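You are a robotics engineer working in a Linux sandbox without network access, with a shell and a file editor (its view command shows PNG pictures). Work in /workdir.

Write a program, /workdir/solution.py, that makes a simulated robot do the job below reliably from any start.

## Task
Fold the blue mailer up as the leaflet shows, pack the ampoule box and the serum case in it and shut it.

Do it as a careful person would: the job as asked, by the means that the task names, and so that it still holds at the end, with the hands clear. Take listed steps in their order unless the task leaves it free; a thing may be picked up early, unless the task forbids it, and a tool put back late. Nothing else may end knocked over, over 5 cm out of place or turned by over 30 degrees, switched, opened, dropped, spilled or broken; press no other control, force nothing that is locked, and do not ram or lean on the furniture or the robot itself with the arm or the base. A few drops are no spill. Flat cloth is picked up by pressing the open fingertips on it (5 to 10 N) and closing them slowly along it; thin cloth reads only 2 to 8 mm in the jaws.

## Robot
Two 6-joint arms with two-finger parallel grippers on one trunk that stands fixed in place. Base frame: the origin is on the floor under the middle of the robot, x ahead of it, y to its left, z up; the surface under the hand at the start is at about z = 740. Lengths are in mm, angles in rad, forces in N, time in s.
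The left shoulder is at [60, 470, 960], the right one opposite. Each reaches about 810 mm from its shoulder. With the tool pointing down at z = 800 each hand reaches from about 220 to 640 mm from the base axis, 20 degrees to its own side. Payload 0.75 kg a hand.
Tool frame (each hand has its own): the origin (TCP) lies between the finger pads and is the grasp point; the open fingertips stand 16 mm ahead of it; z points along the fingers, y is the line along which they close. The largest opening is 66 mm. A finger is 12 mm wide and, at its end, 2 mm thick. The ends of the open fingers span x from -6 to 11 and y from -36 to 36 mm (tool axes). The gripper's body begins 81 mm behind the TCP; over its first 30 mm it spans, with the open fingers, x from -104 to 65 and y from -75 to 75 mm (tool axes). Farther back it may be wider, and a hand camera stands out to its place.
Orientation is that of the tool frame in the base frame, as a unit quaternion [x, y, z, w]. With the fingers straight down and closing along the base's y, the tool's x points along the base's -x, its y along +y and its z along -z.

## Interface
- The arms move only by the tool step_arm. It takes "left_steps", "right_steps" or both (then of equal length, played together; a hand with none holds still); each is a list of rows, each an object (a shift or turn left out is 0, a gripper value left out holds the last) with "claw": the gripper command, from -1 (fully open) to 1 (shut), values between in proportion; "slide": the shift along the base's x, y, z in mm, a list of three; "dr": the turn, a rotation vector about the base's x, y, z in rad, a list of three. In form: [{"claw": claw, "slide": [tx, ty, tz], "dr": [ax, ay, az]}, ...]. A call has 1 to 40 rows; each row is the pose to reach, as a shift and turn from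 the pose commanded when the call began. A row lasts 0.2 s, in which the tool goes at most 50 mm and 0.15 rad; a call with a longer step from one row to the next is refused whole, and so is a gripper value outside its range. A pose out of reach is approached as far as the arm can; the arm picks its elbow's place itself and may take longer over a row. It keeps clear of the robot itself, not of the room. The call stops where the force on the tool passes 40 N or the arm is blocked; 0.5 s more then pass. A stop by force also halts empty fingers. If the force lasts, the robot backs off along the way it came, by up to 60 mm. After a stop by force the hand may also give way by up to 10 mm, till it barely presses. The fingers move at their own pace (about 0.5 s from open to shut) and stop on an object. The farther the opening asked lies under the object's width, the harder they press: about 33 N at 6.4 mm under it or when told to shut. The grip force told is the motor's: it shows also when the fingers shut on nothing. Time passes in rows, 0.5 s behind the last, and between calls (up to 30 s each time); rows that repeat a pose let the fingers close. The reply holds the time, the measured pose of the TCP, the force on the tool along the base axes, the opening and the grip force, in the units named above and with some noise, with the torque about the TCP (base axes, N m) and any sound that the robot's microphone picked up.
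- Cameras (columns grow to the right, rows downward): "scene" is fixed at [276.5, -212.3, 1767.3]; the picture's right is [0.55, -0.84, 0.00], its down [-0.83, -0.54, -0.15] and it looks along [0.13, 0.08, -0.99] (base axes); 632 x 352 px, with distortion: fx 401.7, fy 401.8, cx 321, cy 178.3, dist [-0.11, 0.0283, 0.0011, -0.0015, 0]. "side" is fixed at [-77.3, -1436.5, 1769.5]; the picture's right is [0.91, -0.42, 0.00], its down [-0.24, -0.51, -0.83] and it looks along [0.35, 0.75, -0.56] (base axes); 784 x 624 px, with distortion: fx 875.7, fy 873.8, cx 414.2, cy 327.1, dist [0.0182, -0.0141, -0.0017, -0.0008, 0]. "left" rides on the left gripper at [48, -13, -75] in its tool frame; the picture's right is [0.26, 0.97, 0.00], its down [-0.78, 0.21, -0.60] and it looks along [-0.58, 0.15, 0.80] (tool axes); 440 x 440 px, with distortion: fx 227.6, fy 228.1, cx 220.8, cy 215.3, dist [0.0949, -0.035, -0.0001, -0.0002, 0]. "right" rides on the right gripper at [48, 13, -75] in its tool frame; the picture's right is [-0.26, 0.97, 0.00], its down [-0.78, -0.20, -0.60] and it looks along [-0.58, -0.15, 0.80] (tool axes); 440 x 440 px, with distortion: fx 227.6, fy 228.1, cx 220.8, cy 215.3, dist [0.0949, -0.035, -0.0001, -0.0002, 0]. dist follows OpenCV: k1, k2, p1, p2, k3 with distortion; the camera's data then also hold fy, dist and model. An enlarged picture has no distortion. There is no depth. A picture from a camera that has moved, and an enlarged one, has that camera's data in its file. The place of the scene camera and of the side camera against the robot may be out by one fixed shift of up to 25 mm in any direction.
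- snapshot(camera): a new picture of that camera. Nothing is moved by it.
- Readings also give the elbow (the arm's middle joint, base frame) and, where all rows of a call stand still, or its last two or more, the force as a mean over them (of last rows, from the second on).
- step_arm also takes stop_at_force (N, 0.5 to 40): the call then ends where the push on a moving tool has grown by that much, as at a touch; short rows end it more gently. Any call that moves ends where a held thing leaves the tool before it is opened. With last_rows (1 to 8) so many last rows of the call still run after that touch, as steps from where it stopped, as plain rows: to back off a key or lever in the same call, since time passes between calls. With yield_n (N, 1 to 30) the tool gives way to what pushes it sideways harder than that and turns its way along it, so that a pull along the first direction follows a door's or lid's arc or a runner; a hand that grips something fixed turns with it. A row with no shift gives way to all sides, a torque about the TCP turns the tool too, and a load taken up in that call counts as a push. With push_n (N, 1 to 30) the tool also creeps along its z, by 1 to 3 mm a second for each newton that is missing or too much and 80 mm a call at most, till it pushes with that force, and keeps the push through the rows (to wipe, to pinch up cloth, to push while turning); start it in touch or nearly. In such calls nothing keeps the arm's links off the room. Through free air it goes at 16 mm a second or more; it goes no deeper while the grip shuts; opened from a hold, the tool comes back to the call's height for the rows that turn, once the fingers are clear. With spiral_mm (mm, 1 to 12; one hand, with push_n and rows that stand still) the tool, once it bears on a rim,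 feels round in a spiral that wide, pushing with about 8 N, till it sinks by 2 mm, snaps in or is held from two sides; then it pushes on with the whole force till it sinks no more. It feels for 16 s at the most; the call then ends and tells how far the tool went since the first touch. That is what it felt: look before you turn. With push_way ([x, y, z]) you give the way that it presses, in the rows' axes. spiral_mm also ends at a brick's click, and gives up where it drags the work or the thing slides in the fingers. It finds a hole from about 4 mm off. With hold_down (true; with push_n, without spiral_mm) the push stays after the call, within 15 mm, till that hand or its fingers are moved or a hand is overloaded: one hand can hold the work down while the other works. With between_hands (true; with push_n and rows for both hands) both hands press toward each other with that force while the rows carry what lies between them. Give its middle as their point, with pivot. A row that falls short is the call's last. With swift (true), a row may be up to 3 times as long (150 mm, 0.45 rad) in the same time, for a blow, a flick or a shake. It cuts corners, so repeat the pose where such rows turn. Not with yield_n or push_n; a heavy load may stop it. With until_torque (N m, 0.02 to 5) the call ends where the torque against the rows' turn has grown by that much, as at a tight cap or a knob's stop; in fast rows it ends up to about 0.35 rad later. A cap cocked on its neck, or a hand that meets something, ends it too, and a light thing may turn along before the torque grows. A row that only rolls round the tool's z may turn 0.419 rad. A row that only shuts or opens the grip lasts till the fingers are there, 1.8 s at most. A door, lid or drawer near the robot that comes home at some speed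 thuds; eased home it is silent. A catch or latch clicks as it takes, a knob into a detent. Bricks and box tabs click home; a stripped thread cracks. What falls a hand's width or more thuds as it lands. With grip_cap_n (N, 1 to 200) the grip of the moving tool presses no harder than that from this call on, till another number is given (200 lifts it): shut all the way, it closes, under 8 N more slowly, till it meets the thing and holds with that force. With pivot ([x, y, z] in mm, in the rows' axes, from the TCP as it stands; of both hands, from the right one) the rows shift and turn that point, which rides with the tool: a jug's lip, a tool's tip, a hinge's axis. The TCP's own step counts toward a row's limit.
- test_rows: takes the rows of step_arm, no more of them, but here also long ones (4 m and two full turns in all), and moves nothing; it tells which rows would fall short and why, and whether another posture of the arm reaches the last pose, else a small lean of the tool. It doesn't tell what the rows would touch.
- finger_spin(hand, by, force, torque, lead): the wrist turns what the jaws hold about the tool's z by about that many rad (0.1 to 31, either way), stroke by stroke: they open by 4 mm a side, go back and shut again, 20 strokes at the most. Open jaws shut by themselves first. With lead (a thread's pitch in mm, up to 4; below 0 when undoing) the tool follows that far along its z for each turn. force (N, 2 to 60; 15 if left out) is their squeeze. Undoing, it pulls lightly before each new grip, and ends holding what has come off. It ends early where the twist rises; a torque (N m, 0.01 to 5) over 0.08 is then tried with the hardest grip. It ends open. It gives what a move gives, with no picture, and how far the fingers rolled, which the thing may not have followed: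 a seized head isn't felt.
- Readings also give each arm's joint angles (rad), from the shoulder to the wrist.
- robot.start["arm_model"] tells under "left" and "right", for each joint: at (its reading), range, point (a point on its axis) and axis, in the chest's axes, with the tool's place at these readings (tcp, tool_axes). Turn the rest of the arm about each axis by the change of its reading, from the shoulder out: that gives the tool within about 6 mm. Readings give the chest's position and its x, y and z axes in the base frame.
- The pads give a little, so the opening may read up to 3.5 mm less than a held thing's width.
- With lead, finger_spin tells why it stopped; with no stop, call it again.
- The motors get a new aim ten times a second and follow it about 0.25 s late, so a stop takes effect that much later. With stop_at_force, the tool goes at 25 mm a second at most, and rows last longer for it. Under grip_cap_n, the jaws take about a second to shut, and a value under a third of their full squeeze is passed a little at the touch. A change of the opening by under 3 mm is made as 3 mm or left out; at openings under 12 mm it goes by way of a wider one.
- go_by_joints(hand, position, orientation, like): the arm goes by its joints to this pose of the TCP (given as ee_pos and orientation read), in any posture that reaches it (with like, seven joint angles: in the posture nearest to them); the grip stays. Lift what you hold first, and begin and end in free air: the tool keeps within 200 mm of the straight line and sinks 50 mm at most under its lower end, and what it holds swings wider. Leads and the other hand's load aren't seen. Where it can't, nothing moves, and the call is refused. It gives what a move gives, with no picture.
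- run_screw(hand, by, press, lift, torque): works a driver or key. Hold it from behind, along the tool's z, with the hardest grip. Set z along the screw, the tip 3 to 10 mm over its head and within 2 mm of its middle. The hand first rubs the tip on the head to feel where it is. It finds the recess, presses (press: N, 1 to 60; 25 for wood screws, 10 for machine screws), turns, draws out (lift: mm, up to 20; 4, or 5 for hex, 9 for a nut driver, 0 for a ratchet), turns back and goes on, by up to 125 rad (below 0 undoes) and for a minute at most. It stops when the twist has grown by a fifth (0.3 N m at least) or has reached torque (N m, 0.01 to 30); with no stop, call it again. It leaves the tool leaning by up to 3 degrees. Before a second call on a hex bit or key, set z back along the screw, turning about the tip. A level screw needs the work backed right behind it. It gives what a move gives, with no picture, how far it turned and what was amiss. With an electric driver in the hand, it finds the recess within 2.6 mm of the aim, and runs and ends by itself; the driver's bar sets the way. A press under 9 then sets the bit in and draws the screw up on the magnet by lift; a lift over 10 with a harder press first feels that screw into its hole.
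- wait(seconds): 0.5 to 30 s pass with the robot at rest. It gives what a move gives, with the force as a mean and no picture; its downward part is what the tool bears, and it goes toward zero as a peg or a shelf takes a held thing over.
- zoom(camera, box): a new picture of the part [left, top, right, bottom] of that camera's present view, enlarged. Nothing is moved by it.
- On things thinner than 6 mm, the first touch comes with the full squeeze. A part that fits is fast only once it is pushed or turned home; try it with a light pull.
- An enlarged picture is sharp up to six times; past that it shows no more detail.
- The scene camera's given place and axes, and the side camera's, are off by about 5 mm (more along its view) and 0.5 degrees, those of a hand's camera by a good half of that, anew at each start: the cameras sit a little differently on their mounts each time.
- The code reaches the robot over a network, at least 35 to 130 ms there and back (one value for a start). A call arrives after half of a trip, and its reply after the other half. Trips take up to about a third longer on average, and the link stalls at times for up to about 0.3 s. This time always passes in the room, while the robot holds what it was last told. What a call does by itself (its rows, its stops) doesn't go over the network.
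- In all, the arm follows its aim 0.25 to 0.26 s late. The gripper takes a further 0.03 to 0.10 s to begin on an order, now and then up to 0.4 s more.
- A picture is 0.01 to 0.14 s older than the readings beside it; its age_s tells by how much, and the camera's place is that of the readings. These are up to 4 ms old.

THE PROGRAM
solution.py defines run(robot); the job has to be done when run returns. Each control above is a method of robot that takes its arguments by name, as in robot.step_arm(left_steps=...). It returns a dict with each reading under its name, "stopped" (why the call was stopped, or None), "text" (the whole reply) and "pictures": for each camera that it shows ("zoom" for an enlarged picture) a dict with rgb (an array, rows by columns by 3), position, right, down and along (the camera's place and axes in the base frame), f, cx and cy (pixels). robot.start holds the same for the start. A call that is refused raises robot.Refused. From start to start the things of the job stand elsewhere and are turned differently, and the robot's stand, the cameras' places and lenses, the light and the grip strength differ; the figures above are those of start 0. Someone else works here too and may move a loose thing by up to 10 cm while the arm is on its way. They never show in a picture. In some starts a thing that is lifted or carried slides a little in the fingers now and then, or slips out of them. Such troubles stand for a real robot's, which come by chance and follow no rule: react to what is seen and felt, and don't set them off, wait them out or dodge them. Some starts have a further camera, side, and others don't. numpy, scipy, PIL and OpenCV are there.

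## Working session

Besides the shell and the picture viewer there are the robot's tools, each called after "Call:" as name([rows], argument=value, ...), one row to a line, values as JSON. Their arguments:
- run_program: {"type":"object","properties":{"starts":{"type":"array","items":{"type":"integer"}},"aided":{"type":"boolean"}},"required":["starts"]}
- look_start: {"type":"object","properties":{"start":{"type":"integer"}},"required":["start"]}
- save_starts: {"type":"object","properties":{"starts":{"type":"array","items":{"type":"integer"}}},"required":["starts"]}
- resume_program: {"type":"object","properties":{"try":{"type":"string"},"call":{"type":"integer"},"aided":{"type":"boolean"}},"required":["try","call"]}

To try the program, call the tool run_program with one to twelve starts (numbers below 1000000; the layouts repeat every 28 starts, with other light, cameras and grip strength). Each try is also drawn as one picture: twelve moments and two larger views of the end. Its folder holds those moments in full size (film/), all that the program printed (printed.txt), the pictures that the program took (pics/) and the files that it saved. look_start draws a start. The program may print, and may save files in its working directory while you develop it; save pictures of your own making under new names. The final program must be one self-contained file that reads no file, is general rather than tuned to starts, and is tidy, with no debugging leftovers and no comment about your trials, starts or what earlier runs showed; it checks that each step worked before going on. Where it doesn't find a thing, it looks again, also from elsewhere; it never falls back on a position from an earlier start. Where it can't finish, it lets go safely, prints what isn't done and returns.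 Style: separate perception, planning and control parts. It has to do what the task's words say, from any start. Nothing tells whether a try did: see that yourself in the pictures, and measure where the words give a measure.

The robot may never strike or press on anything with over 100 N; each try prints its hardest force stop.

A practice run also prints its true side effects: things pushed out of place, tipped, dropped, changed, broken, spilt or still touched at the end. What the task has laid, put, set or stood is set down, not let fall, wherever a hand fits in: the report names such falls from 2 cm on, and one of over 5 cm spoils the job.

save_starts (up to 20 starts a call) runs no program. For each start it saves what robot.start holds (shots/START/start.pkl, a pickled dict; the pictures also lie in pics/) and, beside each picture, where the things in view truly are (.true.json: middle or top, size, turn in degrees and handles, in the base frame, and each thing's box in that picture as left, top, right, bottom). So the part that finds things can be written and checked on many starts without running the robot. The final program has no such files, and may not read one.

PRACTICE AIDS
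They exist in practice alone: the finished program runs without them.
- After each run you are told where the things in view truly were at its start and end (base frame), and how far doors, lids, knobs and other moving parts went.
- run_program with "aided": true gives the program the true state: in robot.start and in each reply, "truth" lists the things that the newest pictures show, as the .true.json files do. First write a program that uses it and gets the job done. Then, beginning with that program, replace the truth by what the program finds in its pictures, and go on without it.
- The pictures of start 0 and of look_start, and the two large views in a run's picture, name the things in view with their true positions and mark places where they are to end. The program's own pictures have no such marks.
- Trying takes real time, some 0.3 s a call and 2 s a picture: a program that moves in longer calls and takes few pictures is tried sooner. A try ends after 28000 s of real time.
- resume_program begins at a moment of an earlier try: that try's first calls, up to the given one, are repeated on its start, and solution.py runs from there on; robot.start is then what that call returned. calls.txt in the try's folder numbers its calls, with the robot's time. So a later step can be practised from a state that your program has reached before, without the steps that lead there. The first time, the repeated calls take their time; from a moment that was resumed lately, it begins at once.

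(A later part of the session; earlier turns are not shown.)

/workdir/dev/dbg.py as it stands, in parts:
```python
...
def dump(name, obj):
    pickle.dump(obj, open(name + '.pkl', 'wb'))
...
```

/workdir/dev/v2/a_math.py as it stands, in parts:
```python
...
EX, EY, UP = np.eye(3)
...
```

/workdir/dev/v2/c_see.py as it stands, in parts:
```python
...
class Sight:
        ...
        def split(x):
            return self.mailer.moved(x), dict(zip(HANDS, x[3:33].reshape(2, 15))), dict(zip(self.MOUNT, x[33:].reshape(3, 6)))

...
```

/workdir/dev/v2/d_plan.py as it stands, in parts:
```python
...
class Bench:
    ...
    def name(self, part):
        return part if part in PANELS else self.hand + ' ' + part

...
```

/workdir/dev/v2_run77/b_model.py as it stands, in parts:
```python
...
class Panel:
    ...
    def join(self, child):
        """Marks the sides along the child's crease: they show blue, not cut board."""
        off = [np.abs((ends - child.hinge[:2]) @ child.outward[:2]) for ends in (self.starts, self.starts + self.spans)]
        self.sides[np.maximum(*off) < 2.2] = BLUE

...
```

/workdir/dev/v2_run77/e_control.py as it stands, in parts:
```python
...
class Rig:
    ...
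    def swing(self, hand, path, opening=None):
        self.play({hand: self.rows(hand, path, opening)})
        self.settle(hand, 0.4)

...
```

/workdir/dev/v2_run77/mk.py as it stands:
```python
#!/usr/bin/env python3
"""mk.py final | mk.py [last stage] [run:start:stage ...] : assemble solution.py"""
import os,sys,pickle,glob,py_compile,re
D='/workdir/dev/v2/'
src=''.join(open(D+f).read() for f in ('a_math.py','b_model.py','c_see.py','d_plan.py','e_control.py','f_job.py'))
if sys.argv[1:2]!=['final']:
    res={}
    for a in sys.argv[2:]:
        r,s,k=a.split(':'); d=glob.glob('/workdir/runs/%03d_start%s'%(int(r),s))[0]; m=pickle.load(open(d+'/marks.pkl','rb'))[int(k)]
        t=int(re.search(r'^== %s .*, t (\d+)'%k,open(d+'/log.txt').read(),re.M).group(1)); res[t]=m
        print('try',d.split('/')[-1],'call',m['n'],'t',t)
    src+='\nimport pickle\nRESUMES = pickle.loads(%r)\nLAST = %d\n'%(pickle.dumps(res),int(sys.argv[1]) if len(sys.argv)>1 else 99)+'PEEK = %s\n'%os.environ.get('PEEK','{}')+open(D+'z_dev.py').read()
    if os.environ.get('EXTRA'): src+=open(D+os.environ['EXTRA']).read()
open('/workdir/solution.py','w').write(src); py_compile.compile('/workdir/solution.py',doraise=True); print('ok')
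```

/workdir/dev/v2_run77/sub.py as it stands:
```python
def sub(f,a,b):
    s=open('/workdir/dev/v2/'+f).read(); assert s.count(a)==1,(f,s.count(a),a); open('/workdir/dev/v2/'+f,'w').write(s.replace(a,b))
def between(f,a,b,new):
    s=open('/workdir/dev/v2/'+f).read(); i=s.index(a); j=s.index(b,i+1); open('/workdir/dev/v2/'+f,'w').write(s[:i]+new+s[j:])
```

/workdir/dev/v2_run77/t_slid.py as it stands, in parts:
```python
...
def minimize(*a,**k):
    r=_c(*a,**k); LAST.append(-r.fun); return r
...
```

```bash
cd /workdir/dev/v2 && awk 'length>140 {print FILENAME":"FNR": "$0}' a_math.py b_model.py c_see.py d_plan.py e_control.py f_job.py
```

```text
b_model.py:79:         'front': Panel('base', (0, -59.0), (0, -1), both([(91.3, -59.0), (91.3, -120.9), (11, -120.9), (9.5, -115.4), (5.5, -111.4), (0.1, -110)])),
b_model.py:82:         'tuck': Panel('lid', (0, 234.9), (0, 1), both([(78, 234.9), (77.9, 267.2), (76.5, 276.1), (71.6, 284.1), (63.8, 289.3), (55, 291)]))}
b_model.py:88:         panels[hand + ' outer'] = Panel('base', (s * 93.2, 0), (s, 0), flip([(93.2, -60.7), (156.1, -60.7), (156.1, 60.7), (93.2, 60.7)], s))
b_model.py:89:         panels[hand + ' top'] = Panel(hand + ' outer', (s * 154.4, 0), (s, 0), flip([(154.4, -56.6), (161.1, -56.6), (161.1, 56.6), (154.4, 56.6)], s))
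b_model.py:91:                                         flip([(161.1, -56.5), (221.6, -53.5)] + flip(tab, 1, -1)[::-1] + tab + [(221.6, 53.5), (161.1, 56.5)], s))
c_see.py:238:     low, high, step = {'back': (0, 98, 2.5), 'front': (0, 100, 5), 'lid': (-9, 94, 3), 'ear': (-42, 135, 6)}.get(name.split()[-1], (-15, 125, 5))
c_see.py:422:             return minimize(cost, x, method='Nelder-Mead', options={'initial_simplex': x + np.vstack([np.zeros(3), np.diag([1, 1, 3])]) * step,
d_plan.py:25: PALM = np.vstack([shell((-25, 25, -75, 75, -81), (-25, 25, -75, 75, -111), 17), shell((-104, -25, -25, 25, -81), (-104, -25, -25, 25, -135), 17),
d_plan.py:26:                   shell((25, 65, -25, 25, -72), (25, 65, -25, 25, -100), 17), shell((-35, 35, -35, 35, -111), (-35, 35, -35, 35, -220), 24)])
d_plan.py:139:     for X, Y, height in ((20, -20, 190), (20, 70, 190), (130, -20, 190), (130, 70, 190), (150, 20, 230), (190, -20, 200), (90, 150, 220), (200, 60, 250)):
d_plan.py:306:         first, plan = 1, [Stroke(wedge(165, 60), OPEN), Stroke(wedge(148, 11), pace=15, settle=True), Stroke([wedge(140, 4), wedge(100, 4)], pace=5)]
d_plan.py:310:     return plan + [Stroke([at(angle) for angle in (*angles, *np.arange(top - 6, last, -6))] + [at(last)], pace=30), Stroke(shifted(at(last), aside), pace=30)]
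d_plan.py:322:     return [Stroke(at([80, -135, 90]), OPEN), Stroke([at([80, -130, 30]), at([80, -128, 10])], pace=15, settle=True), Stroke(at([80, -123, 1]), pace=5),
d_plan.py:367:                for a, b, c, d, sink in dense([(spanned, back_ear, front, front_ear, 6), (np.interp(spanned, [72, 88], [87, 91]), 100, 88, 100, 0)], 12)]
d_plan.py:409:     return [Stroke(at(255, 70), OPEN), Stroke(at(236, low + 8), pace=15, settle=True), Stroke([at(228, low), at(205, low), at(181, 9)], pace=5),
d_plan.py:489:             Stroke(at(first, 0), SHUT, dwell=3), Stroke([at(angle, 0) for angle in (*np.linspace(first, top, 17)[1:], *np.linspace(top, rest, 8))]),
d_plan.py:562:     home = [Stroke([pushing(68, *key) for key in zip(widen, (16, 12, 8, 4))], widen), Stroke([pushing(angle) for angle in np.linspace(70, 90, 8)]),
d_plan.py:622:             Stroke([at(start + 12, 11), at(end + 5.5, 11), at(start + 15, 14)], pace=5), Stroke([at(start + 15, 100), at(190, 110)], pace=25)]
e_control.py:122:             self.swing(hand, self.room(hand).route(self.joints(hand), self.posture(hand, T), max(self.opening(hand), opening or 0)), opening)
f_job.py:34:                 ('raising the back wall', self.raise_back), ('folding the front wall', self.fold_front), ('folding the back wall', self.fold_back),
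f_job.py:203:             self.rig.play({hand: self.rig.stroke_rows(hand, Stroke([move @ T for move in moves], push=-UP * 12)) for hand, (_, T) in grips.items()})
f_job.py:283:             self.fold('right', 'floor front', ['back', 'wing'], lambda bench: bench.angle('back') > 24 or bench.lift('wing', 134.8, 192) < 5,
f_job.py:462:         rig.perform(hand, [Stroke(T, rig.opening(hand) + 7, dwell=3), Stroke(shifted(T, UP * 40), pace=10), Stroke(shifted(T, UP * 100), pace=25)])
```

```bash
cd /workdir/dev/v2 && cat > /tmp/wrap.py <<'EOF'
import ast,tokenize,io
for f in 'a_math.py b_model.py c_see.py d_plan.py e_control.py f_job.py'.split():
    src=open(f).read(); before=ast.dump(ast.parse(src))
    out=[]; stack=[]
    lines=src.split('\n')
    toks=list(tokenize.generate_tokens(io.StringIO(src).readline))
    cands={}
    for t in toks:
        if t.type==tokenize.OP and t.string in '([{': stack.append(t.end)
        elif t.type==tokenize.OP and t.string in ')]}': stack.pop()
        elif t.type==tokenize.OP and t.string==',' and stack:
            cands.setdefault(t.start[0],[]).append((len(stack),t.end[1],stack[-1]))
    for i,l in enumerate(lines,1):
        if len(l)>140:
            c=[x for x in cands.get(i,[]) if 40<x[1]<min(138,len(l)-1)]
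            if not c: print('cannot',f,i); out.append(l); continue
            d=min(x[0] for x in c); x=[x for x in c if x[0]==d][-1]
            ind=x[2][1]
            out+= [l[:x[1]], ' '*ind+l[x[1]:].lstrip()]
            print(f,i); print(out[-2]); print(out[-1])
        else: out.append(l)
    new='\n'.join(out); assert ast.dump(ast.parse(new))==before
    open('/tmp/w_'+f,'w').write(new)
EOF
python3 /tmp/wrap.py
```

```text
b_model.py 79
        'front': Panel('base', (0, -59.0), (0, -1),
                       both([(91.3, -59.0), (91.3, -120.9), (11, -120.9), (9.5, -115.4), (5.5, -111.4), (0.1, -110)])),
b_model.py 82
        'tuck': Panel('lid', (0, 234.9), (0, 1),
                      both([(78, 234.9), (77.9, 267.2), (76.5, 276.1), (71.6, 284.1), (63.8, 289.3), (55, 291)]))}
b_model.py 88
        panels[hand + ' outer'] = Panel('base', (s * 93.2, 0), (s, 0),
                                        flip([(93.2, -60.7), (156.1, -60.7), (156.1, 60.7), (93.2, 60.7)], s))
b_model.py 89
        panels[hand + ' top'] = Panel(hand + ' outer', (s * 154.4, 0), (s, 0),
                                      flip([(154.4, -56.6), (161.1, -56.6), (161.1, 56.6), (154.4, 56.6)], s))
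b_model.py 91
                                        flip([(161.1, -56.5), (221.6, -53.5)] + flip(tab, 1, -1)[::-1] + tab + [(221.6, 53.5),
                                                                                                                (161.1, 56.5)], s))
c_see.py 238
    low, high, step = {'back': (0, 98, 2.5), 'front': (0, 100, 5), 'lid': (-9, 94, 3), 'ear': (-42, 135, 6)}.get(name.split()[-1],
                                                                                                                 (-15, 125, 5))
c_see.py 422
            return minimize(cost, x, method='Nelder-Mead',
                            options={'initial_simplex': x + np.vstack([np.zeros(3), np.diag([1, 1, 3])]) * step,
d_plan.py 25
PALM = np.vstack([shell((-25, 25, -75, 75, -81), (-25, 25, -75, 75, -111), 17),
                  shell((-104, -25, -25, 25, -81), (-104, -25, -25, 25, -135), 17),
d_plan.py 26
                  shell((25, 65, -25, 25, -72), (25, 65, -25, 25, -100), 17),
                  shell((-35, 35, -35, 35, -111), (-35, 35, -35, 35, -220), 24)])
d_plan.py 139
    for X, Y, height in ((20, -20, 190), (20, 70, 190), (130, -20, 190), (130, 70, 190), (150, 20, 230), (190, -20, 200), (90, 150, 220),
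                         (200, 60, 250)):
d_plan.py 306
        first, plan = 1, [Stroke(wedge(165, 60), OPEN), Stroke(wedge(148, 11), pace=15, settle=True),
                          Stroke([wedge(140, 4), wedge(100, 4)], pace=5)]
d_plan.py 310
    return plan + [Stroke([at(angle) for angle in (*angles, *np.arange(top - 6, last, -6))] + [at(last)], pace=30),
                   Stroke(shifted(at(last), aside), pace=30)]
d_plan.py 322
    return [Stroke(at([80, -135, 90]), OPEN), Stroke([at([80, -130, 30]), at([80, -128, 10])], pace=15, settle=True),
            Stroke(at([80, -123, 1]), pace=5),
d_plan.py 367
               for a, b, c, d, sink in dense([(spanned, back_ear, front, front_ear, 6),
                                              (np.interp(spanned, [72, 88], [87, 91]), 100, 88, 100, 0)], 12)]
d_plan.py 409
    return [Stroke(at(255, 70), OPEN), Stroke(at(236, low + 8), pace=15, settle=True),
            Stroke([at(228, low), at(205, low), at(181, 9)], pace=5),
d_plan.py 489
            Stroke(at(first, 0), SHUT, dwell=3),
            Stroke([at(angle, 0) for angle in (*np.linspace(first, top, 17)[1:], *np.linspace(top, rest, 8))]),
d_plan.py 562
    home = [Stroke([pushing(68, *key) for key in zip(widen, (16, 12, 8, 4))], widen),
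            Stroke([pushing(angle) for angle in np.linspace(70, 90, 8)]),
d_plan.py 622
            Stroke([at(start + 12, 11), at(end + 5.5, 11), at(start + 15, 14)], pace=5),
            Stroke([at(start + 15, 100), at(190, 110)], pace=25)]
e_control.py 122
            self.swing(hand, self.room(hand).route(self.joints(hand), self.posture(hand, T), max(self.opening(hand), opening or 0)),
                       opening)
f_job.py 34
                ('raising the back wall', self.raise_back), ('folding the front wall', self.fold_front),
                ('folding the back wall', self.fold_back),
f_job.py 203
            self.rig.play({hand: self.rig.stroke_rows(hand, Stroke([move @ T for move in moves], push=-UP * 12)) for hand,
                           (_, T) in grips.items()})
f_job.py 283
            self.fold('right', 'floor front', ['back', 'wing'],
                      lambda bench: bench.angle('back') > 24 or bench.lift('wing', 134.8, 192) < 5,
f_job.py 462
        rig.perform(hand, [Stroke(T, rig.opening(hand) + 7, dwell=3), Stroke(shifted(T, UP * 40), pace=10),
                           Stroke(shifted(T, UP * 100), pace=25)])
```

```bash
cd /workdir/dev/v2 && for f in a_math.py b_model.py c_see.py d_plan.py e_control.py f_job.py; do cp /tmp/w_$f $f; done && cat > /tmp/e.py <<'EOF'
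from sub import *
import re
def resub(f,a,b):
    s=open(f).read(); n,k=re.subn(a,b,s,flags=re.S); assert k==1,(f,a,k); open(f,'w').write(n)
resub('b_model.py', r"\[::-1\] \+ tab \+ \[\(221\.6, 53\.5\),\n +\(161\.1, 56\.5\)\], s\)\)", "[::-1]\n"+' '*45+"+ tab + [(221.6, 53.5), (161.1, 56.5)], s))")
resub('c_see.py', r"low, high, step = (\{'back': \(0, 98, 2\.5\)[^\n]*\})\.get\(name\.split\(\)\[-1\],\n +\(-15, 125, 5\)\)", r"spans = \1\n    low, high, step = spans.get(name.split()[-1], (-15, 125, 5))")
resub('f_job.py', r"push=-UP \* 12\)\) for hand,\n +\(_, T\) in grips", "push=-UP * 12))\n"+' '*27+"for hand, (_, T) in grips")
resub('e_control.py', r"self\.swing\(hand, (self\.room\(hand\)\.route\([^\n]*\)),\n +opening\)", r"route = \1\n            self.swing(hand, route, opening)")
EOF
PYTHONPATH=. python3 /tmp/e.py && grep -n "spans" c_see.py; sed -n 112,128p e_control.py; sed -n 422,430p c_see.py; sed -n 20,32p d_plan.py; time python3 dry.py 3 | tail -5
```

```text
238:    spans = {'back': (0, 98, 2.5), 'front': (0, 100, 5), 'lid': (-9, 94, 3), 'ear': (-42, 135, 6)}
239:    low, high, step = spans.get(name.split()[-1], (-15, 125, 5))
            if stroke.settle:
                self.settle(hand, 0.7)

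    def swing(self, hand, path, opening=None):
        self.play({hand: self.rows(hand, path, opening)})
        self.settle(hand, 0.4)

    def travel(self, hand, T, opening=None):
        """Goes to a pose by a free way."""
        if gap(self.target(hand), T) @ np.array([1, 100]) > 1:
            route = self.room(hand).route(self.joints(hand), self.posture(hand, T), max(self.opening(hand), opening or 0))
            self.swing(hand, route, opening)

    def approach(self, hand, plan):
        """Makes sure that a plan is within reach, and goes to its start."""
        for stroke in plan:
            for T in stroke.poses:
        def improved(x, cost, step):
            return minimize(cost, x, method='Nelder-Mead',
                            options={'initial_simplex': x + np.vstack([np.zeros(3), np.diag([1, 1, 3])]) * step,
                                                                    'xatol': 0.1, 'fatol': 0.002}).x

        coarse, fine = mismatch(2.0), mismatch(0.8)
        starts = sorted(np.array(list(itertools.product(range(-20, 21, 4), range(-6, 13, 3), range(-40, 41, 8))), float), key=coarse)
        x = min((improved(x, fine, 1) for x in (np.zeros(3), *(improved(x, coarse, 2) for x in starts[:4]))), key=fine)
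        return Block(moved(x), load.size) if fine(x) < -0.5 else None
        out += [(x, y, z) for x in xs for y in ys if k in (0, layers - 1) or x in (x0, x1) or y in (y0, y1)]
    return np.array(out)


FINGER = np.vstack([shell((-3, 8, 0, 2, 16), (-23, 25, 5, 26, -32)), shell((-31, 31, 7, 26, -46), (-27, 27, 7, 26, -80), 16)])
PALM = np.vstack([shell((-25, 25, -75, 75, -81), (-25, 25, -75, 75, -111), 17),
                  shell((-104, -25, -25, 25, -81), (-104, -25, -25, 25, -135), 17),
                  shell((25, 65, -25, 25, -72), (25, 65, -25, 25, -100), 17),
                  shell((-35, 35, -35, 35, -111), (-35, 35, -35, 35, -220), 24)])
BRICK = shell((-0.5, 0.5, -0.5, 0.5, -0.5), (-0.5, 0.5, -0.5, 0.5, 0.5), 0.2)


def hull(T, opening):
   fold_side/roll_side/hold/cinch: ['left'] ['hands 29.37']
   pack_ampoules/release/travel: route left short 0.07
   fold_lid_flaps/fold_wing/hold/release_both/release/travel: route right short 0.05
The mailer is folded, packed and shut.
  calls 397 rows 4356 pics 102 cpu 13
real	0m13.290s
user	0m13.326s
sys	0m0.074s
```

```bash
cd /workdir/dev/v2 && cat > /tmp/e.py <<'EOF'
from sub import *
import re
def resub(f,a,b):
    s=open(f).read(); n,k=re.subn(a,b,s,flags=re.S); assert k==1,(f,a,k); open(f,'w').write(n)
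resub('c_see.py', r"return minimize\(cost, x, method='Nelder-Mead',\n +options=\{'initial_simplex': x \+ np\.vstack\(\[np\.zeros\(3\), np\.diag\(\[1, 1, 3\]\)\]\) \* step,\n +'xatol'", "simplex = x + np.vstack([np.zeros(3), np.diag([1, 1, 3])]) * step\n            return minimize(cost, x, method='Nelder-Mead', options={'initial_simplex': simplex, 'xatol'")
EOF
PYTHONPATH=. python3 /tmp/e.py && sed -n 420,427p c_see.py && python3 dry.py 3 | tail -2 && PEEK="{'until':2700}" ./mk.py; cp -r /workdir/dev/v2 /workdir/dev/v2_run80
```

```text
            return lambda x: -known @ marks(new, x, blur)

        def improved(x, cost, step):
            simplex = x + np.vstack([np.zeros(3), np.diag([1, 1, 3])]) * step
            return minimize(cost, x, method='Nelder-Mead', options={'initial_simplex': simplex, 'xatol': 0.1, 'fatol': 0.002}).x

        coarse, fine = mismatch(2.0), mismatch(0.8)
        starts = sorted(np.array(list(itertools.product(range(-20, 21, 4), range(-6, 13, 3), range(-40, 41, 8))), float), key=coarse)
The mailer is folded, packed and shut.
  calls 397 rows 4356 pics 102 cpu 13
ok
```

Call:
run_program(starts=[26,27,45,47,44,53,69,64,65,67,60,62], aided=false)

```text
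start 26: the program ran to its end; ended at 1747 s after 782 calls; force stops 3, the hardest at 40 N; side effects: none; picture: runs/080_start26/film.png
truly, at the start (base frame, mm): blue mailer middle [298.0, -142.0, 741.0], turned -102.0 degrees; ampoule box middle [506.0, 251.0, 749.0], turned 129.0 degrees; blue mailer inside top [302.0, -142.0, 743.0], turned -102.0 degrees; serum case middle [355.0, -456.0, 749.0], turned -133.0 degrees; blue mailer right inner wall middle [259.0, -329.0, 741.0], turned to 0.0 degrees (shut 90.0, open 0.0); blue mailer right back ear middle [361.0, -274.0, 741.0], turned to 0.0 degrees (shut 90.0, open 0.0); blue mailer right wall top middle [266.0, -296.0, 741.0], turned to 0.0 degrees (shut 90.0, open 0.0); blue mailer right outer wall middle [273.0, -263.0, 741.0], turned to -0.0 degrees (shut 90.0, open 0.0); blue mailer right lid wing middle [451.0, -281.0, 741.0], turned to 0.0 degrees (shut 90.0, open 0.0); blue mailer right front ear middle [188.0, -237.0, 741.0], turned to -0.0 degrees (shut 90.0, open 0.0); blue mailer left wall top middle [331.0, 13.0, 741.0], turned to 0.0 degrees (shut 90.0, open 0.0); blue mailer left inner wall middle [338.0, 45.0, 741.0], turned to 0.0 degrees (shut 90.0, open 0.0); blue mailer back wall middle [386.0, -160.0, 741.0], turned to -0.0 degrees (shut 90.0, open 0.0); blue mailer left outer wall middle [324.0, -20.0, 741.0], turned to -0.0 degrees (shut 90.0, open 0.0); blue mailer left front ear middle [236.0, -10.0, 741.0], turned to -0.0 degrees (shut 90.0, open 0.0); blue mailer lid middle [472.0, -178.0, 741.0], turned to -0.0 degrees (shut 90.0, open 0.0)
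truly, at the end (base frame, mm): blue mailer middle [369.0, -63.0, 742.0], turned -89.0 degrees; ampoule box middle [376.0, -21.0, 752.0], turned -1.0 degrees; blue mailer inside top [373.0, -63.0, 743.0], turned -89.0 degrees; serum case middle [379.0, -90.0, 752.0], turned -1.0 degrees; scrap tray middle [310.0, 460.0, 755.0], turned -90.0 degrees; element middle [260.0, 605.0, 762.0], turned -90.0 degrees; clogged element middle [410.0, 610.0, 762.0], turned -90.0 degrees; blue mailer right wall top middle [370.0, -153.0, 802.0], turned to 94.3 degrees (shut 90.0, open 0.0); blue mailer right outer wall middle [370.0, -157.0, 772.0], turned to 89.6 degrees (shut 90.0, open 0.0); blue mailer right front ear middle [337.0, -154.0, 771.0], turned to 89.5 degrees (shut 90.0, open 0.0); blue mailer right lid wing middle [370.0, -145.0, 778.0], turned to 90.6 degrees (shut 90.0, open 0.0); blue mailer right inner wall middle [370.0, -149.0, 772.0], turned to 85.1 degrees (shut 90.0, open 0.0); blue mailer right back ear middle [402.0, -153.0, 770.0], turned to 89.5 degrees (shut 90.0, open 0.0); blue mailer lid middle [369.0, -63.0, 800.0], turned to 91.1 degrees (shut 90.0, open 0.0); blue mailer front wall middle [310.0, -64.0, 772.0], turned to 89.1 degrees (shut 90.0, open 0.0); blue mailer tuck flap middle [313.0, -64.0, 771.0], turned to 88.5 degrees (shut 90.0, open 0.0)
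truly, parts that move: blue mailer right inner wall turns from 90 (shut) to 0 (open) degrees: 0 at the start, -11.2 to 108.3 on the way, 85.1 at the end; blue mailer right back ear turns from 90 (shut) to 0 (open) degrees: 0 at the start, -0.9 to 142.9 on the way, 89.5 at the end; blue mailer right wall top turns from 90 (shut) to 0 (open) degrees: 0 at the start, 0 to 99.6 on the way, 94.3 at the end; blue mailer right outer wall turns from 90 (shut) to 0 (open) degrees: -0 at the start, -0.1 to 101.3 on the way, 89.6 at the end; blue mailer right lid wing turns from 90 (shut) to 0 (open) degrees: 0 at the start, -5.5 to 172 on the way, 90.6 at the end; blue mailer right front ear turns from 90 (shut) to 0 (open) degrees: -0 at the start, -0.8 to 143.2 on the way, 89.5 at the end; blue mailer left wall top turns from 90 (shut) to 0 (open) degrees: 0 at the start, -0.3 to 99.6 on the way, 94.9 at the end; blue mailer left inner wall turns from 90 (shut) to 0 (open) degrees: 0 at the start, 0 to 107.5 on the way, 84.3 at the end
 779 look r v4 sh 0.96 0.82~1.0 at 366 -61 -89 lid=88/?
The mailer is folded, packed and shut.
 779 WITHDRAW it did not come out right
end call 782 t 1747 cpu 159

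start 27: the program ran to its end; ended at 1889 s after 877 calls; force stops 1, the hardest at 40 N; side effects: none; picture: runs/080_start27/film.png
truly, at the start (base frame, mm): blue mailer middle [342.0, -193.0, 741.0], turned -110.0 degrees; ampoule box middle [388.0, 101.0, 749.0], turned -19.0 degrees; blue mailer inside top [346.0, -195.0, 743.0], turned -110.0 degrees; serum case middle [425.0, -466.0, 749.0], turned 148.0 degrees; blue mailer left front ear middle [300.0, -54.0, 741.0], turned to -0.0 degrees (shut 90.0, open 0.0); blue mailer left wall top middle [397.0, -45.0, 741.0], turned to 0.0 degrees (shut 90.0, open 0.0); blue mailer left outer wall middle [385.0, -77.0, 741.0], turned to -0.0 degrees (shut 90.0, open 0.0); blue mailer left inner wall middle [408.0, -14.0, 741.0], turned to 0.0 degrees (shut 90.0, open 0.0); blue mailer front wall middle [258.0, -162.0, 741.0], turned to 0.0 degrees (shut 90.0, open 0.0); blue mailer right inner wall middle [276.0, -373.0, 741.0], turned to 0.0 degrees (shut 90.0, open 0.0); blue mailer right wall top middle [287.0, -341.0, 741.0], turned to 0.0 degrees (shut 90.0, open 0.0); blue mailer right outer wall middle [299.0, -310.0, 741.0], turned to -0.0 degrees (shut 90.0, open 0.0); blue mailer right back ear middle [384.0, -333.0, 741.0], turned to 0.0 degrees (shut 90.0, open 0.0); blue mailer left back ear middle [465.0, -115.0, 741.0], turned to 0.0 degrees (shut 90.0, open 0.0); blue mailer right front ear middle [219.0, -272.0, 741.0], turned to -0.0 degrees (shut 90.0, open 0.0); blue mailer right lid wing middle [473.0, -353.0, 741.0], turned to 0.0 degrees (shut 90.0, open 0.0)
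truly, at the end (base frame, mm): blue mailer middle [372.0, -37.0, 741.0], turned -95.0 degrees; ampoule box middle [381.0, 2.0, 752.0], turned -7.0 degrees; blue mailer inside top [376.0, -37.0, 743.0], turned -95.0 degrees; serum case middle [372.0, -64.0, 752.0], turned -5.0 degrees; scrap tray middle [360.0, 410.0, 755.0], turned -90.0 degrees; element middle [310.0, 555.0, 762.0], turned -90.0 degrees; clogged element middle [460.0, 560.0, 762.0], turned -90.0 degrees; blue mailer right wall top middle [364.0, -126.0, 802.0], turned to 93.3 degrees (shut 90.0, open 0.0); blue mailer right outer wall middle [364.0, -130.0, 772.0], turned to 89.6 degrees (shut 90.0, open 0.0); blue mailer right front ear middle [331.0, -123.0, 771.0], turned to 89.5 degrees (shut 90.0, open 0.0); blue mailer right inner wall middle [364.0, -123.0, 772.0], turned to 86.0 degrees (shut 90.0, open 0.0); blue mailer right lid wing middle [365.0, -118.0, 778.0], turned to 90.1 degrees (shut 90.0, open 0.0); blue mailer right back ear middle [396.0, -129.0, 770.0], turned to 89.5 degrees (shut 90.0, open 0.0); blue mailer left wall top middle [381.0, 53.0, 802.0], turned to 94.3 degrees (shut 90.0, open 0.0); blue mailer left front ear middle [348.0, 56.0, 771.0], turned to 89.5 degrees (shut 90.0, open 0.0); blue mailer left outer wall middle [381.0, 56.0, 772.0], turned to 89.6 degrees (shut 90.0, open 0.0)
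truly, parts that move: blue mailer left front ear turns from 90 (shut) to 0 (open) degrees: -0 at the start, -0.1 to 151.4 on the way, 89.5 at the end; blue mailer left wall top turns from 90 (shut) to 0 (open) degrees: 0 at the start, -0.1 to 99.5 on the way, 94.3 at the end; blue mailer left outer wall turns from 90 (shut) to 0 (open) degrees: -0 at the start, -1.5 to 90.4 on the way, 89.6 at the end; blue mailer left inner wall turns from 90 (shut) to 0 (open) degrees: 0 at the start, 0 to 109.5 on the way, 85 at the end; blue mailer front wall turns from 90 (shut) to 0 (open) degrees: 0 at the start, 0 to 131.6 on the way, 89.1 at the end; blue mailer right inner wall turns from 90 (shut) to 0 (open) degrees: 0 at the start, 0 to 110.3 on the way, 86 at the end; blue mailer right wall top turns from 90 (shut) to 0 (open) degrees: 0 at the start, 0 to 99.6 on the way, 93.3 at the end; blue mailer right outer wall turns from 90 (shut) to 0 (open) degrees: -0 at the start, -0.1 to 103 on the way, 89.6 at the end
 874 look r v4 sh 0.98 0.86~0.3 at 371 -37 -95 lid=90/?
The mailer is folded, packed and shut.
 874 WITHDRAW it did not come out right
end call 877 t 1889 cpu 184

start 45: the program ran to its end; ended at 1491 s after 675 calls; force stops 0; side effects: none; picture: runs/080_start45/film.png
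truly, at the start (base frame, mm): blue mailer middle [313.0, -154.0, 741.0], turned -125.0 degrees; ampoule box middle [447.0, 170.0, 749.0], turned -1.0 degrees; blue mailer inside top [316.0, -157.0, 743.0], turned -125.0 degrees; serum case middle [287.0, -441.0, 749.0], turned -88.0 degrees; blue mailer left front ear middle [307.0, -9.0, 741.0], turned to -0.0 degrees (shut 90.0, open 0.0); blue mailer front wall middle [240.0, -103.0, 741.0], turned to 0.0 degrees (shut 90.0, open 0.0); blue mailer left outer wall middle [384.0, -53.0, 741.0], turned to -0.0 degrees (shut 90.0, open 0.0); blue mailer left wall top middle [403.0, -25.0, 741.0], turned to 0.0 degrees (shut 90.0, open 0.0); blue mailer left inner wall middle [422.0, 3.0, 741.0], turned to 0.0 degrees (shut 90.0, open 0.0); blue mailer right lid wing middle [400.0, -342.0, 741.0], turned to 0.0 degrees (shut 90.0, open 0.0); blue mailer right back ear middle [319.0, -300.0, 741.0], turned to 0.0 degrees (shut 90.0, open 0.0); blue mailer left back ear middle [452.0, -109.0, 741.0], turned to 0.0 degrees (shut 90.0, open 0.0); blue mailer back wall middle [387.0, -206.0, 741.0], turned to -0.0 degrees (shut 90.0, open 0.0); blue mailer right front ear middle [174.0, -199.0, 741.0], turned to -0.0 degrees (shut 90.0, open 0.0); blue mailer right inner wall middle [204.0, -311.0, 741.0], turned to 0.0 degrees (shut 90.0, open 0.0); blue mailer right wall top middle [223.0, -284.0, 741.0], turned to 0.0 degrees (shut 90.0, open 0.0)
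truly, at the end (base frame, mm): blue mailer middle [360.0, -52.0, 742.0], turned -95.0 degrees; ampoule box middle [371.0, -15.0, 752.0], turned -8.0 degrees; blue mailer inside top [364.0, -52.0, 743.0], turned -95.0 degrees; serum case middle [362.0, -82.0, 752.0], turned -5.0 degrees; element middle [260.0, 505.0, 762.0], turned -90.0 degrees; scrap tray middle [310.0, 360.0, 755.0], turned -90.0 degrees; clogged element middle [410.0, 510.0, 762.0], turned -90.0 degrees; blue mailer right wall top middle [352.0, -142.0, 802.0], turned to 94.0 degrees (shut 90.0, open 0.0); blue mailer right outer wall middle [352.0, -145.0, 772.0], turned to 89.6 degrees (shut 90.0, open 0.0); blue mailer right front ear middle [319.0, -139.0, 771.0], turned to 89.5 degrees (shut 90.0, open 0.0); blue mailer right inner wall middle [352.0, -138.0, 772.0], turned to 85.3 degrees (shut 90.0, open 0.0); blue mailer right lid wing middle [353.0, -133.0, 778.0], turned to 90.6 degrees (shut 90.0, open 0.0); blue mailer right back ear middle [384.0, -144.0, 770.0], turned to 89.5 degrees (shut 90.0, open 0.0); demister leaflet middle [659.0, 580.0, 873.0], turned -90.0 degrees; blue mailer lid middle [360.0, -52.0, 800.0], turned to 91.1 degrees (shut 90.0, open 0.0); filter dome middle [450.0, 800.0, 790.0], turned -90.0 degrees
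truly, parts that move: blue mailer left front ear turns from 90 (shut) to 0 (open) degrees: -0 at the start, -0.4 to 149.6 on the way, 89.5 at the end; blue mailer front wall turns from 90 (shut) to 0 (open) degrees: 0 at the start, 0 to 134.2 on the way, 89.1 at the end; blue mailer left outer wall turns from 90 (shut) to 0 (open) degrees: -0 at the start, -1.9 to 90.4 on the way, 89.6 at the end; blue mailer left wall top turns from 90 (shut) to 0 (open) degrees: 0 at the start, 0 to 99.5 on the way, 94.9 at the end; blue mailer left inner wall turns from 90 (shut) to 0 (open) degrees: 0 at the start, 0 to 108.9 on the way, 84.3 at the end; blue mailer right lid wing turns from 90 (shut) to 0 (open) degrees: 0 at the start, -5.9 to 172 on the way, 90.6 at the end; blue mailer right back ear turns from 90 (shut) to 0 (open) degrees: 0 at the start, -1.4 to 143.9 on the way, 89.5 at the end; blue mailer left back ear turns from 90 (shut) to 0 (open) degrees: 0 at the start, -1 to 152.7 on the way, 89.5 at the end
 672 look r v4 sh 0.96 0.78~0.6 at 360 -50 -95 lid=88/?
The mailer is folded, packed and shut.
 672 WITHDRAW it did not come out right
end call 675 t 1491 cpu 134

start 47: the program ran to its end; ended at 1579 s after 733 calls; force stops 0; side effects: none; picture: runs/080_start47/film.png
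truly, at the start (base frame, mm): blue mailer middle [337.0, -164.0, 741.0], turned -88.0 degrees; ampoule box middle [343.0, 179.0, 749.0], turned -134.0 degrees; blue mailer inside top [341.0, -164.0, 743.0], turned -88.0 degrees; serum case middle [422.0, -454.0, 749.0], turned 160.0 degrees; blue mailer left wall top middle [330.0, -6.0, 741.0], turned to 0.0 degrees (shut 90.0, open 0.0); blue mailer left inner wall middle [329.0, 27.0, 741.0], turned to 0.0 degrees (shut 90.0, open 0.0); blue mailer left outer wall middle [332.0, -40.0, 741.0], turned to -0.0 degrees (shut 90.0, open 0.0); blue mailer left back ear middle [420.0, -44.0, 741.0], turned to 0.0 degrees (shut 90.0, open 0.0); blue mailer right inner wall middle [345.0, -355.0, 741.0], turned to 0.0 degrees (shut 90.0, open 0.0); blue mailer right wall top middle [343.0, -322.0, 741.0], turned to 0.0 degrees (shut 90.0, open 0.0); blue mailer left front ear middle [244.0, -52.0, 741.0], turned to -0.0 degrees (shut 90.0, open 0.0); blue mailer right outer wall middle [342.0, -288.0, 741.0], turned to -0.0 degrees (shut 90.0, open 0.0); blue mailer right back ear middle [430.0, -276.0, 741.0], turned to 0.0 degrees (shut 90.0, open 0.0); blue mailer left lid wing middle [511.0, -52.0, 741.0], turned to 0.0 degrees (shut 90.0, open 0.0); blue mailer right front ear middle [254.0, -284.0, 741.0], turned to -0.0 degrees (shut 90.0, open 0.0); blue mailer back wall middle [427.0, -160.0, 741.0], turned to -0.0 degrees (shut 90.0, open 0.0)
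truly, at the end (base frame, mm): blue mailer middle [371.0, -71.0, 741.0], turned -93.0 degrees; ampoule box middle [381.0, -25.0, 752.0], turned 175.0 degrees; blue mailer inside top [375.0, -71.0, 743.0], turned -93.0 degrees; serum case middle [374.0, -91.0, 752.0], turned -3.0 degrees; scrap tray middle [360.0, 410.0, 755.0], turned -90.0 degrees; element middle [310.0, 555.0, 762.0], turned -90.0 degrees; clogged element middle [460.0, 560.0, 762.0], turned -90.0 degrees; blue mailer right wall top middle [367.0, -161.0, 802.0], turned to 93.7 degrees (shut 90.0, open 0.0); blue mailer right outer wall middle [367.0, -164.0, 772.0], turned to 89.6 degrees (shut 90.0, open 0.0); blue mailer right front ear middle [334.0, -159.0, 771.0], turned to 89.5 degrees (shut 90.0, open 0.0); blue mailer right lid wing middle [367.0, -152.0, 778.0], turned to 90.7 degrees (shut 90.0, open 0.0); blue mailer right inner wall middle [367.0, -157.0, 772.0], turned to 85.6 degrees (shut 90.0, open 0.0); blue mailer right back ear middle [399.0, -162.0, 770.0], turned to 89.5 degrees (shut 90.0, open 0.0); blue mailer lid middle [371.0, -71.0, 800.0], turned to 91.1 degrees (shut 90.0, open 0.0); blue mailer front wall middle [311.0, -68.0, 772.0], turned to 89.1 degrees (shut 90.0, open 0.0); blue mailer tuck flap middle [314.0, -68.0, 771.0], turned to 88.5 degrees (shut 90.0, open 0.0)
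truly, parts that move: blue mailer left wall top turns from 90 (shut) to 0 (open) degrees: 0 at the start, 0 to 99.5 on the way, 94 at the end; blue mailer left inner wall turns from 90 (shut) to 0 (open) degrees: 0 at the start, 0 to 108.8 on the way, 85.3 at the end; blue mailer left outer wall turns from 90 (shut) to 0 (open) degrees: -0 at the start, -1.8 to 90.4 on the way, 89.6 at the end; blue mailer left back ear turns from 90 (shut) to 0 (open) degrees: 0 at the start, -1 to 152.2 on the way, 89.5 at the end; blue mailer right inner wall turns from 90 (shut) to 0 (open) degrees: 0 at the start, 0 to 107.9 on the way, 85.6 at the end; blue mailer right wall top turns from 90 (shut) to 0 (open) degrees: 0 at the start, 0 to 99.5 on the way, 93.7 at the end; blue mailer left front ear turns from 90 (shut) to 0 (open) degrees: -0 at the start, -0.2 to 146.5 on the way, 89.5 at the end; blue mailer right outer wall turns from 90 (shut) to 0 (open) degrees: -0 at the start, -0.1 to 105.2 on the way, 89.6 at the end
 730 look r v4 sh 0.96 0.88~0.4 at 368 -68 -92 lid=91/?
The mailer is folded, packed and shut.
 730 WITHDRAW it did not come out right
end call 733 t 1579 cpu 199

start 44: the program ran to its end; ended at 1994 s after 912 calls; force stops 2, the hardest at 40 N; side effects: none; picture: runs/080_start44/film.png
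truly, at the start (base frame, mm): blue mailer middle [357.0, -123.0, 741.0], turned -110.0 degrees; ampoule box middle [321.0, 172.0, 749.0], turned 65.0 degrees; blue mailer inside top [361.0, -124.0, 743.0], turned -110.0 degrees; serum case middle [372.0, -450.0, 749.0], turned 162.0 degrees; blue mailer right back ear middle [400.0, -262.0, 741.0], turned to 0.0 degrees (shut 90.0, open 0.0); blue mailer right lid wing middle [489.0, -283.0, 741.0], turned to 0.0 degrees (shut 90.0, open 0.0); blue mailer right wall top middle [303.0, -271.0, 741.0], turned to 0.0 degrees (shut 90.0, open 0.0); blue mailer right inner wall middle [291.0, -302.0, 741.0], turned to 0.0 degrees (shut 90.0, open 0.0); blue mailer right outer wall middle [315.0, -239.0, 741.0], turned to -0.0 degrees (shut 90.0, open 0.0); blue mailer back wall middle [441.0, -154.0, 741.0], turned to -0.0 degrees (shut 90.0, open 0.0); blue mailer lid middle [524.0, -184.0, 741.0], turned to -0.0 degrees (shut 90.0, open 0.0); blue mailer right front ear middle [234.0, -202.0, 741.0], turned to -0.0 degrees (shut 90.0, open 0.0); blue mailer left front ear middle [315.0, 16.0, 741.0], turned to -0.0 degrees (shut 90.0, open 0.0); blue mailer left outer wall middle [400.0, -7.0, 741.0], turned to -0.0 degrees (shut 90.0, open 0.0); blue mailer tuck flap middle [603.0, -213.0, 741.0], turned to -0.0 degrees (shut 90.0, open 0.0); blue mailer left wall top middle [412.0, 25.0, 741.0], turned to 0.0 degrees (shut 90.0, open 0.0)
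truly, at the end (base frame, mm): blue mailer middle [372.0, -61.0, 741.0], turned -94.0 degrees; ampoule box middle [381.0, -25.0, 752.0], turned -6.0 degrees; blue mailer inside top [376.0, -61.0, 743.0], turned -94.0 degrees; serum case middle [378.0, -95.0, 752.0], turned -3.0 degrees; scrap tray middle [360.0, 410.0, 755.0], turned -90.0 degrees; element middle [310.0, 555.0, 762.0], turned -90.0 degrees; clogged element middle [460.0, 560.0, 762.0], turned -90.0 degrees; blue mailer right wall top middle [366.0, -151.0, 803.0], turned to 87.9 degrees (shut 90.0, open 0.0); blue mailer right outer wall middle [366.0, -154.0, 772.0], turned to 89.6 degrees (shut 90.0, open 0.0); blue mailer right front ear middle [333.0, -149.0, 771.0], turned to 89.5 degrees (shut 90.0, open 0.0); blue mailer right inner wall middle [366.0, -147.0, 773.0], turned to 91.4 degrees (shut 90.0, open 0.0); blue mailer right lid wing middle [367.0, -143.0, 778.0], turned to 90.0 degrees (shut 90.0, open 0.0); blue mailer right back ear middle [398.0, -153.0, 770.0], turned to 89.5 degrees (shut 90.0, open 0.0); blue mailer lid middle [372.0, -61.0, 800.0], turned to 91.1 degrees (shut 90.0, open 0.0); blue mailer front wall middle [313.0, -57.0, 772.0], turned to 89.1 degrees (shut 90.0, open 0.0)
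truly, parts that move: blue mailer right back ear turns from 90 (shut) to 0 (open) degrees: 0 at the start, -0.6 to 141.8 on the way, 89.5 at the end; blue mailer right lid wing turns from 90 (shut) to 0 (open) degrees: 0 at the start, -6.3 to 172 on the way, 90 at the end; blue mailer right wall top turns from 90 (shut) to 0 (open) degrees: 0 at the start, 0 to 99.7 on the way, 87.9 at the end; blue mailer right inner wall turns from 90 (shut) to 0 (open) degrees: 0 at the start, 0 to 111.3 on the way, 91.4 at the end; blue mailer right outer wall turns from 90 (shut) to 0 (open) degrees: -0 at the start, -0.1 to 100.8 on the way, 89.6 at the end; blue mailer back wall turns from 90 (shut) to 0 (open) degrees: -0 at the start, -0 to 91.3 on the way, 91.2 at the end; blue mailer lid turns from 90 (shut) to 0 (open) degrees: -0 at the start, -3.6 to 91.1 on the way, 91.1 at the end; blue mailer right front ear turns from 90 (shut) to 0 (open) degrees: -0 at the start, -1.4 to 137 on the way, 89.5 at the end
 909 look r v4 sh 0.92 0.81~1.0 at 370 -60 -94 lid=89/?
The mailer is folded, packed and shut.
 909 WITHDRAW it did not come out right
end call 912 t 1994 cpu 179

start 53: the program ran to its end; ended at 1711 s after 751 calls; force stops 0; side effects: none; picture: runs/080_start53/film.png
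truly, at the start (base frame, mm): blue mailer middle [309.0, -148.0, 741.0], turned -71.0 degrees; ampoule box middle [311.0, 204.0, 749.0], turned -53.0 degrees; blue mailer inside top [313.0, -147.0, 743.0], turned -71.0 degrees; serum case middle [404.0, -503.0, 749.0], turned -159.0 degrees; blue mailer left outer wall middle [269.0, -30.0, 741.0], turned to -0.0 degrees (shut 90.0, open 0.0); blue mailer left wall top middle [259.0, 2.0, 741.0], turned to 0.0 degrees (shut 90.0, open 0.0); blue mailer left back ear middle [355.0, -10.0, 741.0], turned to 0.0 degrees (shut 90.0, open 0.0); blue mailer left inner wall middle [248.0, 33.0, 741.0], turned to 0.0 degrees (shut 90.0, open 0.0); blue mailer left front ear middle [188.0, -66.0, 741.0], turned to -0.0 degrees (shut 90.0, open 0.0); blue mailer back wall middle [394.0, -119.0, 741.0], turned to -0.0 degrees (shut 90.0, open 0.0); blue mailer left lid wing middle [445.0, 8.0, 741.0], turned to 0.0 degrees (shut 90.0, open 0.0); blue mailer front wall middle [225.0, -176.0, 741.0], turned to 0.0 degrees (shut 90.0, open 0.0); blue mailer lid middle [477.0, -91.0, 741.0], turned to -0.0 degrees (shut 90.0, open 0.0); blue mailer right outer wall middle [349.0, -265.0, 741.0], turned to -0.0 degrees (shut 90.0, open 0.0); blue mailer right back ear middle [430.0, -230.0, 741.0], turned to 0.0 degrees (shut 90.0, open 0.0); blue mailer right front ear middle [263.0, -286.0, 741.0], turned to -0.0 degrees (shut 90.0, open 0.0)
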